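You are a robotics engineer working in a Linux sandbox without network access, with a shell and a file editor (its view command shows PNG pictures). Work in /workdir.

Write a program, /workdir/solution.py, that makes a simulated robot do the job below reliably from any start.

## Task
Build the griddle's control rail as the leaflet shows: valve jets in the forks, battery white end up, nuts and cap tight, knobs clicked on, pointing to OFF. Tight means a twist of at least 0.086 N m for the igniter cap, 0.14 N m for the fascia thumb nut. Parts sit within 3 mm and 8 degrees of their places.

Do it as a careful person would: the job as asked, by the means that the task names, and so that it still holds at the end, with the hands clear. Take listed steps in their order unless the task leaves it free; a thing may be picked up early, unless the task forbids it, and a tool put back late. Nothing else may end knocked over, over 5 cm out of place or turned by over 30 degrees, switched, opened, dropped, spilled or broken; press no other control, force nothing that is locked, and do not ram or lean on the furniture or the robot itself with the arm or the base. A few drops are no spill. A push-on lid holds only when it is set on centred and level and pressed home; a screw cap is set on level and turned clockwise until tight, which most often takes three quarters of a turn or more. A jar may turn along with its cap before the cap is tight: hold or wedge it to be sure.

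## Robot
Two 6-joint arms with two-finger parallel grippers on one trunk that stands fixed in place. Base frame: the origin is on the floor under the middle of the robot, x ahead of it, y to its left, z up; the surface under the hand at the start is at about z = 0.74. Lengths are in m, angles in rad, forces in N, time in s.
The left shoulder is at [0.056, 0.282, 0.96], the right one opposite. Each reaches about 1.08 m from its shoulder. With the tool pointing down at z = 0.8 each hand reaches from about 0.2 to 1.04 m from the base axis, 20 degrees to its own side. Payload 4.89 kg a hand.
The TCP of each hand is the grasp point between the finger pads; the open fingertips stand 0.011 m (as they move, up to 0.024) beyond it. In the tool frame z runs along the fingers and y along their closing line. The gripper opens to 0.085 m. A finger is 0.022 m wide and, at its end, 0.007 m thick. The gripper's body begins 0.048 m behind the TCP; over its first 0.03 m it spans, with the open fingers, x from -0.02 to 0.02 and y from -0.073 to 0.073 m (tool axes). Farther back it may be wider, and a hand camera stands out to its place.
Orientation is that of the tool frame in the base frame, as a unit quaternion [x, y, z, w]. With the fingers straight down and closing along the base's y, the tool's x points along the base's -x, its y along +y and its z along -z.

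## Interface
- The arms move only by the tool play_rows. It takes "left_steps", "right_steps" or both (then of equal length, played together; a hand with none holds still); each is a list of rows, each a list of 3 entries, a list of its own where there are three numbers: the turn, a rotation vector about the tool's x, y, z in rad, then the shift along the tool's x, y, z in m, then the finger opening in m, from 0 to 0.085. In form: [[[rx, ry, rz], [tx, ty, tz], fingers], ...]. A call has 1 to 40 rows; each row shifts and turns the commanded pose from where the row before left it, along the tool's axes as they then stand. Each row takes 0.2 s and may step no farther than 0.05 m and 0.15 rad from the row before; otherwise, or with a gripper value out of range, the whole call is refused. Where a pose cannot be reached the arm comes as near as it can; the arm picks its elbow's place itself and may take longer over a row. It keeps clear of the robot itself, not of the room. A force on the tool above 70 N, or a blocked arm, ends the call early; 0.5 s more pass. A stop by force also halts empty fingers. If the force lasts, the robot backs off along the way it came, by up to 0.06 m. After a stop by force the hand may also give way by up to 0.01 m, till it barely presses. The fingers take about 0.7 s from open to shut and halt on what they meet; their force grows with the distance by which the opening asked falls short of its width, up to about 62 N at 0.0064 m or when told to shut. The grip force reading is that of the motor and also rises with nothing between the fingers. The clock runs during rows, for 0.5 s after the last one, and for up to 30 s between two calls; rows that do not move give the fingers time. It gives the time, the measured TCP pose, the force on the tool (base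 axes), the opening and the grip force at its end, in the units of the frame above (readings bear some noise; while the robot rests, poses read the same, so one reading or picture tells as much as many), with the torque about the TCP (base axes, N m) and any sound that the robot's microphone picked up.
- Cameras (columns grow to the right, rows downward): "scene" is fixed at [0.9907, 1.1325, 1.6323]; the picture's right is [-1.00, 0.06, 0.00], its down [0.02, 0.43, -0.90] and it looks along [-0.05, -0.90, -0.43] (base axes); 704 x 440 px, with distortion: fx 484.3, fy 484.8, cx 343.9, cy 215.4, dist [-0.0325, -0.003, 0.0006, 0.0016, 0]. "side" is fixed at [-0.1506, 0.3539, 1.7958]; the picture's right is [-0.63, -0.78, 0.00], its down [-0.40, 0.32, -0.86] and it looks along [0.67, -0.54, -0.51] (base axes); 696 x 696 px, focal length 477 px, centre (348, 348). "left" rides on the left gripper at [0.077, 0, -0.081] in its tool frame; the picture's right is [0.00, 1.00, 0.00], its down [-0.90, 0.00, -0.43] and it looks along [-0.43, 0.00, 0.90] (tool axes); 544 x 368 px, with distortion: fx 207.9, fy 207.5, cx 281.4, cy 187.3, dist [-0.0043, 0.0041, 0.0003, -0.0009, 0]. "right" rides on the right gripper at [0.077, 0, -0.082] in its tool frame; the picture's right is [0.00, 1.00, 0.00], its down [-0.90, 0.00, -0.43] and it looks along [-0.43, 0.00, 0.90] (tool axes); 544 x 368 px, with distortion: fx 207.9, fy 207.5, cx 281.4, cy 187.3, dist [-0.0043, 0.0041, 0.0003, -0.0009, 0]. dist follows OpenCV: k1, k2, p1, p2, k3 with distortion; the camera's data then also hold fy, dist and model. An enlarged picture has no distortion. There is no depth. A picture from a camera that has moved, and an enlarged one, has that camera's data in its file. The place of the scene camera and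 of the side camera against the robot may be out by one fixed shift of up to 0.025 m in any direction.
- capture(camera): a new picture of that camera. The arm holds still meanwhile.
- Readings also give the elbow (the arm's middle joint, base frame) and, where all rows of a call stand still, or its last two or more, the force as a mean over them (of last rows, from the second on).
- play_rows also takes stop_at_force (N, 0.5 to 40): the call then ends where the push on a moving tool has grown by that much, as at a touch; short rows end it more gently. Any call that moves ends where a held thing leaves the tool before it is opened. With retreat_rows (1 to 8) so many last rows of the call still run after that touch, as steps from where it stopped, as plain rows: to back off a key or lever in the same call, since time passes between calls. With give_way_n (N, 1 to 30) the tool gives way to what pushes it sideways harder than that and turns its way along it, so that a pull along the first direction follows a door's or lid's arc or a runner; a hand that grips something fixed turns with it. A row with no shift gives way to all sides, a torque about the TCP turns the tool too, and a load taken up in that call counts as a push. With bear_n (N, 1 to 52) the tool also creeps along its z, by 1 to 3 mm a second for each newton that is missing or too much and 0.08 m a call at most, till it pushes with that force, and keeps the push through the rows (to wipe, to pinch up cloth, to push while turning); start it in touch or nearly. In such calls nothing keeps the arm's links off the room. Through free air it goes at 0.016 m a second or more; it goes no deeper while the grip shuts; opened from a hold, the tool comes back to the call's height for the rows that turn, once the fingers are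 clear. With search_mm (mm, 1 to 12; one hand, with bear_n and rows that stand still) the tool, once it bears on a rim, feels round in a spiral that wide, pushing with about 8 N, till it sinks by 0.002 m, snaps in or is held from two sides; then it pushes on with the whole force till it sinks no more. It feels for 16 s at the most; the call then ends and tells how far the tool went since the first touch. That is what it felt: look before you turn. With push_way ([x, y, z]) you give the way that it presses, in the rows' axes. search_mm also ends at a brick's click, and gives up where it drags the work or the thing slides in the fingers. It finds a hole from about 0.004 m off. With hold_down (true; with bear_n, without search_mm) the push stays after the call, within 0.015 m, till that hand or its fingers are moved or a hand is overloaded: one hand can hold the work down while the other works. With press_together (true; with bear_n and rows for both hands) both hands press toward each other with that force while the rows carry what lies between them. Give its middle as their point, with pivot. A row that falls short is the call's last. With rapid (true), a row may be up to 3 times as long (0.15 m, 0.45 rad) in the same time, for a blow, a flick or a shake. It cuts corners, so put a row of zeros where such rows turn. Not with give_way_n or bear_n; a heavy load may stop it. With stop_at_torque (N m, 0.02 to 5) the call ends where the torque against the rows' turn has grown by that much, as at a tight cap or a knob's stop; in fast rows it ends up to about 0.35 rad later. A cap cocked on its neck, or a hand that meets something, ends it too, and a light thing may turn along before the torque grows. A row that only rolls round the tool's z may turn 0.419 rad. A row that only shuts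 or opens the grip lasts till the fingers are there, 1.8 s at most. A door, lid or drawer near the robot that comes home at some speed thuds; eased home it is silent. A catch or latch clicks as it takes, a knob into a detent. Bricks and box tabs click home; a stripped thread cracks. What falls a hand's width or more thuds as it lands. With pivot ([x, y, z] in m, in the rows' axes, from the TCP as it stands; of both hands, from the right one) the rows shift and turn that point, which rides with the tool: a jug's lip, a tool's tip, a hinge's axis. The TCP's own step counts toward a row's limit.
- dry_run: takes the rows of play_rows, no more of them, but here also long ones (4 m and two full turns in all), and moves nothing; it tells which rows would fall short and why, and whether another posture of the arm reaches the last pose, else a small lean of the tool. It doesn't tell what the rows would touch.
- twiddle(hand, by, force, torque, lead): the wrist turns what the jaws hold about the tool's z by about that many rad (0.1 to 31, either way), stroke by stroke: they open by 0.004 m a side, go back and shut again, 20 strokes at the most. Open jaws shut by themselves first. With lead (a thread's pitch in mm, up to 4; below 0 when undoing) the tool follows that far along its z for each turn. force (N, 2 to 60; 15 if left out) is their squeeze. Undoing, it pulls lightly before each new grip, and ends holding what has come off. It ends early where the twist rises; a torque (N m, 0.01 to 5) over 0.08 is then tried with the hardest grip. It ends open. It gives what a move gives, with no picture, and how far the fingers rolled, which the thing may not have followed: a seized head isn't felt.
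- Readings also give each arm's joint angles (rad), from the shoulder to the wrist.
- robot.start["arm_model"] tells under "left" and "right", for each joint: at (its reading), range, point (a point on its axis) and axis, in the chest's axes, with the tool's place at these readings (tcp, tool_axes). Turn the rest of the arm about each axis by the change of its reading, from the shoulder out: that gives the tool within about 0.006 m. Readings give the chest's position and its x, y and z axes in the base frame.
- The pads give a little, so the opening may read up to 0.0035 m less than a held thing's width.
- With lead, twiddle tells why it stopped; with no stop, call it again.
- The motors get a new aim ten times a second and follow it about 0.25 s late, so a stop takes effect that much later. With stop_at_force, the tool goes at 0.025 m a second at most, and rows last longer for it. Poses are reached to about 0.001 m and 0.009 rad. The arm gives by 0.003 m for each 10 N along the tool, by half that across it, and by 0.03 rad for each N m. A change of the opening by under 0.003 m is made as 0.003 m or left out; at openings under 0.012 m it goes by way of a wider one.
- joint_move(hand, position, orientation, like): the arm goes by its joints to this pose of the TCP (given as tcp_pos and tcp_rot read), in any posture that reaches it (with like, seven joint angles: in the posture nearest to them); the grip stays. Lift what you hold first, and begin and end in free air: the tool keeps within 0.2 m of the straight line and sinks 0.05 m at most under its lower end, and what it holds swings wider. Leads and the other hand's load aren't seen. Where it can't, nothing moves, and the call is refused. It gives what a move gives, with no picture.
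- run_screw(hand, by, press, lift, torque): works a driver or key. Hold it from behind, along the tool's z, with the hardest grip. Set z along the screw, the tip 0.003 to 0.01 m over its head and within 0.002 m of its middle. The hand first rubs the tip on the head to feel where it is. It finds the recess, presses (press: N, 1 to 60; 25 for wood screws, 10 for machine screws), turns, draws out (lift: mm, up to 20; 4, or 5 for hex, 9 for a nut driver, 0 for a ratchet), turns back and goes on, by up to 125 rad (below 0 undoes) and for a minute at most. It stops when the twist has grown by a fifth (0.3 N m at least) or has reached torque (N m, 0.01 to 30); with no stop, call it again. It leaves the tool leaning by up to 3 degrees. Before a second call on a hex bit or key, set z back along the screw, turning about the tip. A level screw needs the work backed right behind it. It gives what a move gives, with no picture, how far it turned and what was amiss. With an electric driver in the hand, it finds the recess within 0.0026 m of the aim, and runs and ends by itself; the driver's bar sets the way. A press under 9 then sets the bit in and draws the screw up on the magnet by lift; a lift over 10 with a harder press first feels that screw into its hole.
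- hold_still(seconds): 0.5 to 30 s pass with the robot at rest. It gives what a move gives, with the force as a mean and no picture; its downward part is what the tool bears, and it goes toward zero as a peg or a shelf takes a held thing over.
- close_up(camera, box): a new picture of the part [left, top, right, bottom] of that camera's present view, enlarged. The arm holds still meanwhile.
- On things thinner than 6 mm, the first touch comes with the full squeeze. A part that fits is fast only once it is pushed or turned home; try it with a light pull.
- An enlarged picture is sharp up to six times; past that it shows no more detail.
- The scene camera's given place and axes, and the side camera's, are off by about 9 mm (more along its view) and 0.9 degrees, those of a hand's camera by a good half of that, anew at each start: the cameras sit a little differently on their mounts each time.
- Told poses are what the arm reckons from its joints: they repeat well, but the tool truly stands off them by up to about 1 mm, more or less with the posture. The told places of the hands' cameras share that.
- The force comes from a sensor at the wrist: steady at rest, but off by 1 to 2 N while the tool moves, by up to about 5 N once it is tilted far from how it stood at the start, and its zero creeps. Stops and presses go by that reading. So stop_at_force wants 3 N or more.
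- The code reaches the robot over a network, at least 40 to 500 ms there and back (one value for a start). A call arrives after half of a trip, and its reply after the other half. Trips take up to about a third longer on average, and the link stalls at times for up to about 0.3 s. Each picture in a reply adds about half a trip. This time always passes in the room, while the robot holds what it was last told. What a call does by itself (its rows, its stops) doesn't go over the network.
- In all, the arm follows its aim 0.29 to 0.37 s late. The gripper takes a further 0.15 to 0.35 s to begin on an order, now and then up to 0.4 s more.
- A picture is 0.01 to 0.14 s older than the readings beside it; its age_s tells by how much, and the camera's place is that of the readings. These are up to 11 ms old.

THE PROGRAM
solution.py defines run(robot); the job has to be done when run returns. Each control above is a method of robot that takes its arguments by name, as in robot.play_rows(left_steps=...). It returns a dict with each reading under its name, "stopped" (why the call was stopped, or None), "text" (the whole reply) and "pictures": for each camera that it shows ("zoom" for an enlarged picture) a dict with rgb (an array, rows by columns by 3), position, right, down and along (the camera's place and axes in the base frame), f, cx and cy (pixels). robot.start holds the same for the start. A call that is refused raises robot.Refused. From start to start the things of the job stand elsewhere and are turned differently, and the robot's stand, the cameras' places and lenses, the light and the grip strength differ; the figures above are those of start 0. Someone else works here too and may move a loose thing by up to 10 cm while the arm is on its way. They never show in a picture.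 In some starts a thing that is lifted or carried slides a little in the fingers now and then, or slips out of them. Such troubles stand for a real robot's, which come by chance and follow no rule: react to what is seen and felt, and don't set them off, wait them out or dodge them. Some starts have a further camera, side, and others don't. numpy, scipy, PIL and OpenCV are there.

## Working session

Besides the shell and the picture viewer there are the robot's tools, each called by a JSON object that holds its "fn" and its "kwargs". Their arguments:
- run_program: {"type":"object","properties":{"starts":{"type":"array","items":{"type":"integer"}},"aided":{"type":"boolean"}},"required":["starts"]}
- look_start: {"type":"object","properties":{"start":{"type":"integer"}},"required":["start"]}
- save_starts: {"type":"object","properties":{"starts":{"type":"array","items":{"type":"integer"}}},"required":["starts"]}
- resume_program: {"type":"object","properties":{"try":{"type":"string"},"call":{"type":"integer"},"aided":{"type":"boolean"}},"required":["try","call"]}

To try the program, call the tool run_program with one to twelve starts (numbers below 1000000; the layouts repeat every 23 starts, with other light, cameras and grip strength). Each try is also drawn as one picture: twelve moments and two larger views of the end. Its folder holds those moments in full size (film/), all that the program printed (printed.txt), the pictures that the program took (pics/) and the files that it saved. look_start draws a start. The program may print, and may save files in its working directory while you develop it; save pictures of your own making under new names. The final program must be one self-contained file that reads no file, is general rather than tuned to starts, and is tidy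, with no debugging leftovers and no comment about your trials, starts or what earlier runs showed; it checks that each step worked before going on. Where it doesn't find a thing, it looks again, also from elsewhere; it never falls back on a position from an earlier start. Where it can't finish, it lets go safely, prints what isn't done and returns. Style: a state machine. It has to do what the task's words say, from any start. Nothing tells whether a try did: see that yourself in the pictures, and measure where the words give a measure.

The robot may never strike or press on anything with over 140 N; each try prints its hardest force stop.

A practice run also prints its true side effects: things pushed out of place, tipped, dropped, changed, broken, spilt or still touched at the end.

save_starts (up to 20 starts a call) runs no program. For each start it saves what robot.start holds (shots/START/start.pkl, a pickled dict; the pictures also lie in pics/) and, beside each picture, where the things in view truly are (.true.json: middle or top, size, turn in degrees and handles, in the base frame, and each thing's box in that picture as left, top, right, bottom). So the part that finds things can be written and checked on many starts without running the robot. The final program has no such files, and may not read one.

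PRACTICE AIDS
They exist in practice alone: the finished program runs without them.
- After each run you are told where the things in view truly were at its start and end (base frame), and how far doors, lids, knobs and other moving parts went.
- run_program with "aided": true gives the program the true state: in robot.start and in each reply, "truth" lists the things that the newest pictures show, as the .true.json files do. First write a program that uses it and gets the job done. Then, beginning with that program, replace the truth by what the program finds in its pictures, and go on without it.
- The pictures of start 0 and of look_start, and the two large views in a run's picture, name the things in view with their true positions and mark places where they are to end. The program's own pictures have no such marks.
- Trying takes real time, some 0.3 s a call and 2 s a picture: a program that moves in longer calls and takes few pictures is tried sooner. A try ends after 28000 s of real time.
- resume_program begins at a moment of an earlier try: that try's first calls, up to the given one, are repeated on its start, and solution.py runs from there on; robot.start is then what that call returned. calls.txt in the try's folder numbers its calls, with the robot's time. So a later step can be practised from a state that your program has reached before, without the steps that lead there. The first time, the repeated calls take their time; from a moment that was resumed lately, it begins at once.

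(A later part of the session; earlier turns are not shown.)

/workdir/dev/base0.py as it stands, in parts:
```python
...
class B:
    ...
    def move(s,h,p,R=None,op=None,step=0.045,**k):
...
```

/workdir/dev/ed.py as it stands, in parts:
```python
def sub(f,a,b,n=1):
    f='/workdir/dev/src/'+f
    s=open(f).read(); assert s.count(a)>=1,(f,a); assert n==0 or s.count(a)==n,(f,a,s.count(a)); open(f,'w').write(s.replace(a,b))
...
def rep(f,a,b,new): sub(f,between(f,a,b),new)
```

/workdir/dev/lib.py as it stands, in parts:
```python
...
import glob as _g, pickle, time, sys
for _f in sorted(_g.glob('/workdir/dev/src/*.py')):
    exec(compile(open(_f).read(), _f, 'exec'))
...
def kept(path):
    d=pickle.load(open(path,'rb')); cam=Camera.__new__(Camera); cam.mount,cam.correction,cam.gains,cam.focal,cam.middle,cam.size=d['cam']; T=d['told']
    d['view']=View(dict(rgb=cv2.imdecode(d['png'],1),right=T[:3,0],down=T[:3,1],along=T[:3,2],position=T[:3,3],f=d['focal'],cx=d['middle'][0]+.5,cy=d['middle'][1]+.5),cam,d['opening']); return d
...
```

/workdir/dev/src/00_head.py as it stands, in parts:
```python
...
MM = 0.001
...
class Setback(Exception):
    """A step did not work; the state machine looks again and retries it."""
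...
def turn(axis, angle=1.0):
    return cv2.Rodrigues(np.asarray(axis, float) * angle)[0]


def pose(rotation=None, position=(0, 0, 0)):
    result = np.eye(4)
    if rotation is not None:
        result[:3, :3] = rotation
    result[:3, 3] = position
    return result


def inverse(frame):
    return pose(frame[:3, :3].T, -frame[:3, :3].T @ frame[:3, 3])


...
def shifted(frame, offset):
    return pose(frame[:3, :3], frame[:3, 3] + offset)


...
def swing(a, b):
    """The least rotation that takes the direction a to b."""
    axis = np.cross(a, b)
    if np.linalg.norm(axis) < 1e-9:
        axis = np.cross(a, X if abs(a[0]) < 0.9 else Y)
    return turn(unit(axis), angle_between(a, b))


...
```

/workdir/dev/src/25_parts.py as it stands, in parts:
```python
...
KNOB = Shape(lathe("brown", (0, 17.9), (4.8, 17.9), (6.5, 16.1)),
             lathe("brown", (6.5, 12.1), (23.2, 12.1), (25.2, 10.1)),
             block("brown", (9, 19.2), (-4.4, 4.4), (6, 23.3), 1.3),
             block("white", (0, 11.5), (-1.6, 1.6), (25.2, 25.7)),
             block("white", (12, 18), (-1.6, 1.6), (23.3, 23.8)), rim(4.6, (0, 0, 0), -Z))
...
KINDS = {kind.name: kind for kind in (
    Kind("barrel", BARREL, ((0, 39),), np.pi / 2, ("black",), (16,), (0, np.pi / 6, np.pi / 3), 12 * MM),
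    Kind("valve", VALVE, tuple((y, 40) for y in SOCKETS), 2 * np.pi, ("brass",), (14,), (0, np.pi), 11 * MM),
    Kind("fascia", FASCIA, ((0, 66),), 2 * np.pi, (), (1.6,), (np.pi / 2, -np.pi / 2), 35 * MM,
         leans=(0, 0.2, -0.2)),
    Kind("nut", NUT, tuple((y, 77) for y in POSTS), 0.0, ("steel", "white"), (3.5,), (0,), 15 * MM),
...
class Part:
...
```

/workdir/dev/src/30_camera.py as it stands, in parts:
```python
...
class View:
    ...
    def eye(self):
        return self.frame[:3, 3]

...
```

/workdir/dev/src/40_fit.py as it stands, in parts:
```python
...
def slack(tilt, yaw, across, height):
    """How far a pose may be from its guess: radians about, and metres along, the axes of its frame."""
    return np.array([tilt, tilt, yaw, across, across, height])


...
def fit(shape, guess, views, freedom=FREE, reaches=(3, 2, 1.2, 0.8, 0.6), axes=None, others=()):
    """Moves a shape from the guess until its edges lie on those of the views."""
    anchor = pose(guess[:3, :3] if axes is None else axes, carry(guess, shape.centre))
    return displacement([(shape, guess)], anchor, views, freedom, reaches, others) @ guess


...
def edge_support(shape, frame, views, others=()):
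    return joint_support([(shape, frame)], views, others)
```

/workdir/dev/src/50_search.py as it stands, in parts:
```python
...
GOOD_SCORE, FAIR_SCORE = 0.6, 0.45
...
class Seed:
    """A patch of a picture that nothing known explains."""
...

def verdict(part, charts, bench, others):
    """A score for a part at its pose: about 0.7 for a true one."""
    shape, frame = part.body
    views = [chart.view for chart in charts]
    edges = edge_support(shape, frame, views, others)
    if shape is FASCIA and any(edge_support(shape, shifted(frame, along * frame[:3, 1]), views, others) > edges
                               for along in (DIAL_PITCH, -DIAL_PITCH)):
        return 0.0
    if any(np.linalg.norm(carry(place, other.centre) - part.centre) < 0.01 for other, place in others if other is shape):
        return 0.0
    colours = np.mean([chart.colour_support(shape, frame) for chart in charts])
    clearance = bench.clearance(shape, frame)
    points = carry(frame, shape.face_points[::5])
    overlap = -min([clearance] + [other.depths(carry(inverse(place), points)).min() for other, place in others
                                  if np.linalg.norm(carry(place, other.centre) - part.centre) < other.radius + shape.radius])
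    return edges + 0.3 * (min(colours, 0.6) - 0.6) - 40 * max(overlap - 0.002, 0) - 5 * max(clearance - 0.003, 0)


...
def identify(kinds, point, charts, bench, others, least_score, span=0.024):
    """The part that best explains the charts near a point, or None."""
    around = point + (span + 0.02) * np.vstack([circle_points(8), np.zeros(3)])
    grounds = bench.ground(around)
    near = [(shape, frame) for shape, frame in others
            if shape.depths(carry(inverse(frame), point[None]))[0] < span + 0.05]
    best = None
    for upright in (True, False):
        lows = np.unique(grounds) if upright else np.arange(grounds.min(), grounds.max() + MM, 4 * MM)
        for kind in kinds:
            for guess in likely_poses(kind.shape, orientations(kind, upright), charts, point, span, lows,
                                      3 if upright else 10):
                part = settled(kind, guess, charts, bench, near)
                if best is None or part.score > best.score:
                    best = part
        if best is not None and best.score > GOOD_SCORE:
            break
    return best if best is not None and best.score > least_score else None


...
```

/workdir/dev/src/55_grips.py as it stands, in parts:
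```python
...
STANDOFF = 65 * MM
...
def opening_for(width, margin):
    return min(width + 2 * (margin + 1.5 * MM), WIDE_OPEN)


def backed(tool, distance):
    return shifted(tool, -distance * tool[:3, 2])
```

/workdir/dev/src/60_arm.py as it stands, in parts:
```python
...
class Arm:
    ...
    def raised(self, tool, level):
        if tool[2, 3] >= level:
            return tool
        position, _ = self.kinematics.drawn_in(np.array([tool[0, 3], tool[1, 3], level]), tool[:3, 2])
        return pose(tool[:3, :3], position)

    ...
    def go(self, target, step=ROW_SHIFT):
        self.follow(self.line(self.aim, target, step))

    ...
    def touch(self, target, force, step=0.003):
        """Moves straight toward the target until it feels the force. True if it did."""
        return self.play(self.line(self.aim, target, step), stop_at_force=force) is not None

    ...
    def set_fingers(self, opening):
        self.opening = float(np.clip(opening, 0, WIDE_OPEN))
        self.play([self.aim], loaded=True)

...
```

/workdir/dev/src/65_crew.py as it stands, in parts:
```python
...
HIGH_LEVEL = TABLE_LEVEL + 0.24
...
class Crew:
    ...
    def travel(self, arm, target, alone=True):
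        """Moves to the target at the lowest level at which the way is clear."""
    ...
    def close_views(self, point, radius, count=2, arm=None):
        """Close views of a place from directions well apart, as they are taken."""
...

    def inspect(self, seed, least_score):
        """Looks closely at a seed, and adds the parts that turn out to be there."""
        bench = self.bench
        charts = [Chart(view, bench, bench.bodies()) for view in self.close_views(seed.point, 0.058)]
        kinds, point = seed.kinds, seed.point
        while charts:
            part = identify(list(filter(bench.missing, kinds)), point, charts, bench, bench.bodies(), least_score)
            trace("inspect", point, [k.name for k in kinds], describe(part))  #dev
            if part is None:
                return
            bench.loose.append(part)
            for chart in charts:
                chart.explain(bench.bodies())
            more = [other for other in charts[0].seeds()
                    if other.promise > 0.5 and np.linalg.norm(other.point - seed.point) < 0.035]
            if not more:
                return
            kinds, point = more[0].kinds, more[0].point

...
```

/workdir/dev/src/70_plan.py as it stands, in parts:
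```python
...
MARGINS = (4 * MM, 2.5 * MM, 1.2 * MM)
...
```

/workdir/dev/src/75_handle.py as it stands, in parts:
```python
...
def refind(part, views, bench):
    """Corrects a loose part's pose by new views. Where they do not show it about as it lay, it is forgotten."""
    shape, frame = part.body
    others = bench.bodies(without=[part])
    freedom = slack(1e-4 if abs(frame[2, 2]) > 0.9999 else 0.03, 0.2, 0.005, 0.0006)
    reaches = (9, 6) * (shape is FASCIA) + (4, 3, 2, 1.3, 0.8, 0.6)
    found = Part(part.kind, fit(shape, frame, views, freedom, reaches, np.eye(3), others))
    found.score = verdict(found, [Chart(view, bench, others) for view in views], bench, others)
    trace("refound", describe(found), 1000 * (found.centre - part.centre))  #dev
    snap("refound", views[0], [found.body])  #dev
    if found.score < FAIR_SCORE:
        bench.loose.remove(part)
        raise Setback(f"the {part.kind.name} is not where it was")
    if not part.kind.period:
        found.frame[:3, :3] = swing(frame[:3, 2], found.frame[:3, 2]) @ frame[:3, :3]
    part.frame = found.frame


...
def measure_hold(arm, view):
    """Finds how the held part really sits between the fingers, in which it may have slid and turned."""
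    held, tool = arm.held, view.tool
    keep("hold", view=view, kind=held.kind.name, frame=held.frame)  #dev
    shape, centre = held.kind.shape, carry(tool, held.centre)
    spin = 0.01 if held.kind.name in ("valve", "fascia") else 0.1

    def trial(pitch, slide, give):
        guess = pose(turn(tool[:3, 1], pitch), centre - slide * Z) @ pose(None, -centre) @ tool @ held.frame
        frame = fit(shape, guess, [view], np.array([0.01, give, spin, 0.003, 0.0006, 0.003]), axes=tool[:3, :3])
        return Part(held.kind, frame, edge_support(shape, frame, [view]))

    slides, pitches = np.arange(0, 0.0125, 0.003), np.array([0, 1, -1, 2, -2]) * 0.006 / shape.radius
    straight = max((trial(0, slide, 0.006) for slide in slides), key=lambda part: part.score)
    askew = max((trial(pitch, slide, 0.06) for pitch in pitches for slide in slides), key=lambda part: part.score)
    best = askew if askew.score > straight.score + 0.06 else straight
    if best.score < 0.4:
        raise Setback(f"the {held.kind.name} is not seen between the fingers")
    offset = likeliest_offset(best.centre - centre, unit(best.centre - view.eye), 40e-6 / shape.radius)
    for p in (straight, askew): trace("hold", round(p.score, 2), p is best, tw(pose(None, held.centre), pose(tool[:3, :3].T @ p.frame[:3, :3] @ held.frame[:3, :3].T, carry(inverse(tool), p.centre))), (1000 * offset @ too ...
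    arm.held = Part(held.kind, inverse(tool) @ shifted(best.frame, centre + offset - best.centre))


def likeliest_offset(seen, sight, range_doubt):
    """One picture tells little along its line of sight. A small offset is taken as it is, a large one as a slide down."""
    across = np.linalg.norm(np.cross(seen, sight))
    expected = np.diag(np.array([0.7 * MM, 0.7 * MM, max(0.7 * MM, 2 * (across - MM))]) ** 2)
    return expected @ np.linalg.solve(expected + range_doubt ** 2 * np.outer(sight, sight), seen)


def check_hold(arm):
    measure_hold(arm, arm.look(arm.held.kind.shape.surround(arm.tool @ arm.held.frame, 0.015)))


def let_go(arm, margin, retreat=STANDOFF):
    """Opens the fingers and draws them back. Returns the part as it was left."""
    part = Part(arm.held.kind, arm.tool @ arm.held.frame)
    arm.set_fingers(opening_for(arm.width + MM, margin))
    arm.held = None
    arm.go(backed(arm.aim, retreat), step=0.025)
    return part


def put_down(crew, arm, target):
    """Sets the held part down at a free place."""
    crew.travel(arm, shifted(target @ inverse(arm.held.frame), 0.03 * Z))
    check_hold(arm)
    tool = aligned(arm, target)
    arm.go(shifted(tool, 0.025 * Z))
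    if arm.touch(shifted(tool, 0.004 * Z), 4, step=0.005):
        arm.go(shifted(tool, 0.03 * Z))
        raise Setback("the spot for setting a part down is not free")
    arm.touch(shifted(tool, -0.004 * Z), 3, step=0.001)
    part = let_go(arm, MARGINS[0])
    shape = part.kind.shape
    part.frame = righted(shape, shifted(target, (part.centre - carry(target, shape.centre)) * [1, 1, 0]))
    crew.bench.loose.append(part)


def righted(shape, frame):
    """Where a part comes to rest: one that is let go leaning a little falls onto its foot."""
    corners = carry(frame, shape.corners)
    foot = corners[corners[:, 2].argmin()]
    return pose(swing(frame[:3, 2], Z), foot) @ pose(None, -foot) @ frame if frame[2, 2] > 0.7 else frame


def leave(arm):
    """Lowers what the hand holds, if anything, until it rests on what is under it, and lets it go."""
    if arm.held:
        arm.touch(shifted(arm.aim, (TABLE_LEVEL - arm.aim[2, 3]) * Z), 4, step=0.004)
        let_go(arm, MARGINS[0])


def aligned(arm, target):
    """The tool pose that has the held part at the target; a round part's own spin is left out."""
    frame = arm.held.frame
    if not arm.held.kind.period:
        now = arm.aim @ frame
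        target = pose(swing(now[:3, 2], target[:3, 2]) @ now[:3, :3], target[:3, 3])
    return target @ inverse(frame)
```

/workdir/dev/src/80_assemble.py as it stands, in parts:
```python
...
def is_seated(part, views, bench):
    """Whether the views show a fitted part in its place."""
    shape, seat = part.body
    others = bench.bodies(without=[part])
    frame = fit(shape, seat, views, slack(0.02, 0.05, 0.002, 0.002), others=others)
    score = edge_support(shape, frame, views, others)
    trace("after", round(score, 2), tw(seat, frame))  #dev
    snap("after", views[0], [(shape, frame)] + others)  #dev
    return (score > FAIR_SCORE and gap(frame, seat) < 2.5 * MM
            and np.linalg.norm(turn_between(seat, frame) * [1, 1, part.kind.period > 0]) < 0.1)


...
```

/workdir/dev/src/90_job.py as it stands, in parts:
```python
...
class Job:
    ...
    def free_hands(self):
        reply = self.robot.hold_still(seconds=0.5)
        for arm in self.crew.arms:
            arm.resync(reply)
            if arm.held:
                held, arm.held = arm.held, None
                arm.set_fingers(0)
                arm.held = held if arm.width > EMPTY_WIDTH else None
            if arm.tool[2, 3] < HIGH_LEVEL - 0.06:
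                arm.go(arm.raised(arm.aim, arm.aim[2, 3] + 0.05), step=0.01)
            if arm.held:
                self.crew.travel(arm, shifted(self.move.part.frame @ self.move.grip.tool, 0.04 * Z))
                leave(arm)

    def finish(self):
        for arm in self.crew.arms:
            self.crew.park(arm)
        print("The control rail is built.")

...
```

```bash
cd /workdir/dev && cat > /tmp/e.py <<'EOF'
import sys; sys.path.insert(0,'/workdir/dev')
from ed import *
sub('50_search.py','''def verdict(part''','''def respun(shape, frame, views, others=()):
    """A fit cannot find a knob's spin from afar, as only its pointer shows it; so that is searched for in steps."""
    if shape is KNOB:
        for span, step in ((30, 3), (2, 0.5)):
            frame = max((frame @ pose(turn(Z, angle)) for angle in np.radians(np.arange(-span, span + 0.1, step))),
                        key=lambda frame: edge_support(shape, frame, views, others))
    return frame


def verdict(part''')
sub('50_search.py','''    return best if best is not None and best.score > least_score else None
''','''    if best is None:
        return None
    best.frame = respun(*best.body, [chart.view for chart in charts], near)
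    return best if verdict(best, charts, bench, near) > least_score - 0.02 else None
''')
sub('75_handle.py','''    found = Part(part.kind, fit(shape, frame, views, freedom, reaches, np.eye(3), others))
''','''    found = Part(part.kind, respun(shape, fit(shape, frame, views, freedom, reaches, np.eye(3), others), views, others))
''')
rep('75_handle.py','    def trial(pitch','    best = askew','''    def trial(pitch, slide, give):
        guess = pose(turn(tool[:3, 1], pitch), centre + slide) @ pose(None, -centre) @ tool @ held.frame
        frame = fit(shape, guess, [view], np.array([0.01, give, spin, 0.003, 0.0006, 0.003]), axes=tool[:3, :3])
        return Part(held.kind, frame, edge_support(shape, frame, [view]))

    slides = [-depth * MM * Z for depth in (0, 3, 6, 9, 12)] + [aside * MM * tool[:3, 0] for aside in (-5, -2.5, 2.5)]
    pitches = np.array([0, 1, -1, 2, -2]) * 0.006 / shape.radius
    straight = max((trial(0, slide, 0.006) for slide in slides), key=lambda part: part.score)
    askew = max((trial(pitch, slide, 0.06) for pitch in pitches for slide in slides), key=lambda part: part.score)
''')
sub('75_handle.py','''    offset = likeliest_offset(''','''    best.frame = respun(*best.body, [view])
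    offset = likeliest_offset(''')
sub('75_handle.py','''    for p in (straight, askew): trace("hold", round(p.score, 2), p is best,''','''    for p in (best,): trace("hold", round(straight.score, 2), round(askew.score, 2), round(edge_support(*best.body, [view]), 2),''')
sub('80_assemble.py','''    frame = fit(shape, seat, views, slack(0.02, 0.05, 0.002, 0.002), others=others)
''','''    frame = respun(shape, fit(shape, seat, views, slack(0.02, 0.05, 0.002, 0.002), others=others), views, others)
''')
rep('75_handle.py','def put_down','def righted','''def put_down(crew, arm, target):
    """Sets the held part down at a free place. One that is left on its side may roll, so it is looked at anew."""
    crew.travel(arm, shifted(target @ inverse(arm.held.frame), 0.03 * Z))
    check_hold(arm)
    tool = aligned(arm, target, any_spin=True)
    arm.go(shifted(tool, 0.025 * Z))
    if arm.touch(shifted(tool, 0.005 * Z), 4, step=0.005):
        arm.go(shifted(tool, 0.03 * Z))
        raise Setback("the spot for setting a part down is not free")
    arm.touch(shifted(tool, -0.005 * Z), 3, step=0.001)
    frame = shifted(tool @ arm.held.frame, (arm.tool - tool)[:3, 3] * [1, 1, 0])
    part = Part(arm.held.kind, righted(arm.held.kind.shape, frame))
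    let_go(arm, MARGINS[0])
    if target[2, 2] > 0.999:
        crew.bench.loose.append(part)
    else:
        crew.inspect(Seed(part.centre, [part.kind], 1), FAIR_SCORE, arm)


''')
rep('75_handle.py','def let_go','def put_down','''def let_go(arm, margin):
    """Opens the fingers and draws them back."""
    arm.held = None
    arm.set_fingers(opening_for(arm.width + MM, margin))
    arm.go(backed(arm.aim, STANDOFF), step=0.025)


''')
rep('75_handle.py','def aligned',None,'''def aligned(arm, target, any_spin=False):
    """The tool pose that has the held part at the target; a round part's own spin is left out."""
    frame = arm.held.frame
    if any_spin or not arm.held.kind.period:
        now = arm.aim @ frame
        target = pose(swing(now[:3, 2], target[:3, 2]) @ now[:3, :3], target[:3, 3])
    return target @ inverse(frame)
''')
sub('65_crew.py','def inspect(self, seed, least_score):','def inspect(self, seed, least_score, arm=None):')
sub('65_crew.py','self.close_views(seed.point, 0.058)]','self.close_views(seed.point, 0.058, arm=arm)]')
rep('90_job.py','            if arm.tool[2, 3] < HIGH_LEVEL - 0.06:','    def finish','''            if arm.held:
                home = self.move.part.frame @ self.move.grip.tool
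                if np.linalg.norm((arm.tool - home)[:2, 3]) > 0.015:
                    lift(arm)
                    self.crew.travel(arm, shifted(home, 0.05 * Z))
                leave(arm)
            lift(arm)

''')
sub('75_handle.py','''def leave(arm):''','''def lift(arm):
    if arm.tool[2, 3] < HIGH_LEVEL - 0.06:
        arm.go(arm.raised(arm.aim, arm.aim[2, 3] + 0.05), step=0.01)


def leave(arm):''')
EOF
python3 /tmp/e.py; grep -n 'let_go' src/*; cat > /tmp/t.py <<'EOF'
exec(open('lib.py').read())
import glob
def trace(*a):
    if a[0]=='hold': print('  ',*a[1:])
class A: pass
for f in ['022_start13/hold_423','022_start13/hold_443','022_start13/hold_493','022_start14/hold_476','022_start14/hold_510','022_start14/hold_578','022_start14/hold_647','022_start11/hold_522','022_start11/hold_650']:
    d=kept(f'/workdir/runs/{f}.pk'); a=A(); a.held=Part(KINDS[d['kind']],d['frame']); t=time.time(); print(f,end=''); measure_hold(a,d['view']); 
print(time.time()-t)
EOF
python3 /tmp/t.py
```

```text
src/75_handle.py:86:def let_go(arm, margin):
src/75_handle.py:105:    let_go(arm, MARGINS[0])
src/75_handle.py:128:        let_go(arm, MARGINS[0])
src/90_job.py:87:        let_go(self.move.arm, MARGINS[1])
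022_start13/hold_423   0.75 0.76 0.82 [-0.05  0.07  7.    0.4  -0.37  0.51] [ 0.48 -0.38  0.39]
022_start13/hold_443   0.73 0.75 0.81 [ 0.01  0.08  8.95 -2.67 -0.38 -0.08] [-1.03 -0.43 -2.36]
022_start13/hold_493   0.69 0.69 0.81 [-0.01  0.01  8.87 -0.54 -0.67 -0.1 ] [-0.41 -0.68 -0.27]
022_start14/hold_476   0.65 0.84 0.85 [-8.74 -2.67  2.31 -2.78  0.53 -0.26] [-1.12  0.5  -2.06]
022_start14/hold_510   0.68 0.72 0.71 [ 3.87  0.03  0.44 -1.79  0.51  0.33] [-0.95  0.51 -0.59]
022_start14/hold_578   0.61 0.71 0.71 [-0.01  3.4   2.6  -1.94  0.21  0.64] [-0.89  0.19 -0.5 ]
022_start14/hold_647   0.51 0.63 0.63 [ 1.46  3.03  2.41 -2.05  0.27 -0.35] [-0.78  0.24 -1.7 ]
022_start11/hold_522   0.63 0.68 0.64 [ 0.97  0.04  3.39 -0.32  0.39  0.46] [-0.    0.39  0.1 ]
022_start11/hold_650   0.64 0.64 0.65 [ 0.51 -0.   -0.31  1.49  0.51 -0.96] [0.5  0.47 0.15]
0.8632361888885498
```

```bash
cd /workdir && cat dev/build.sh && dev/build.sh dev/exp/none.py && wc -l solution.py && ls dev dev/src runs | head -120
```

```text
#!/bin/bash
# build.sh [extra.py ...] : concatenates the sources into solution.py. With extras: dev build (devlog + extras); without: lines marked #dev are stripped
cd /workdir
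if [ $# -gt 0 ]; then cat dev/src/*.py dev/exp/devlog.py "$@" > solution.py; else cat dev/src/*.py | grep -v '#dev$' > solution.py; fi
python3 -m py_compile solution.py && wc -l solution.py
2633 solution.py
2633 solution.py
dev:
_a.py
_b.py
_c.py
_d.py
_e.py
_f.py
_g.py
_h.py
_i.py
_j.py
_k.py
_l.py
_m.py
_n.py
_o.py
_p.py
_q.py
_r.py
_s.py
_t.py
base0.py
build.sh
dimfit.py
ed.py
exp
lg.sh
lib.py
models0.py
mont.py
sh.py
src

dev/src:
00_head.py
10_kin.py
15_materials.py
20_shapes.py
25_parts.py
30_camera.py
40_fit.py
45_rail.py
48_bench.py
50_search.py
55_grips.py
60_arm.py
65_crew.py
70_plan.py
75_handle.py
77_haul.py
80_assemble.py
90_job.py

runs:
003_start0
004_start0
005_start0
006_start0
007_start0
007_start14
007_start3
008_start0
008_start11
008_start14
008_start17
008_start19
008_start3
009_start0
009_start16
010_start0
011_start0
012_start0
013_start0
014_start0
014_start1
014_start2
015_start2
016_start2
017_start2
018_start2
019_start1
019_start2
019_start3
019_start4
020_start4
020_start5
020_start6
020_start7
020_start8
020_start9
021_start5
022_start10
022_start11
022_start12
022_start13
022_start14
022_start15
```

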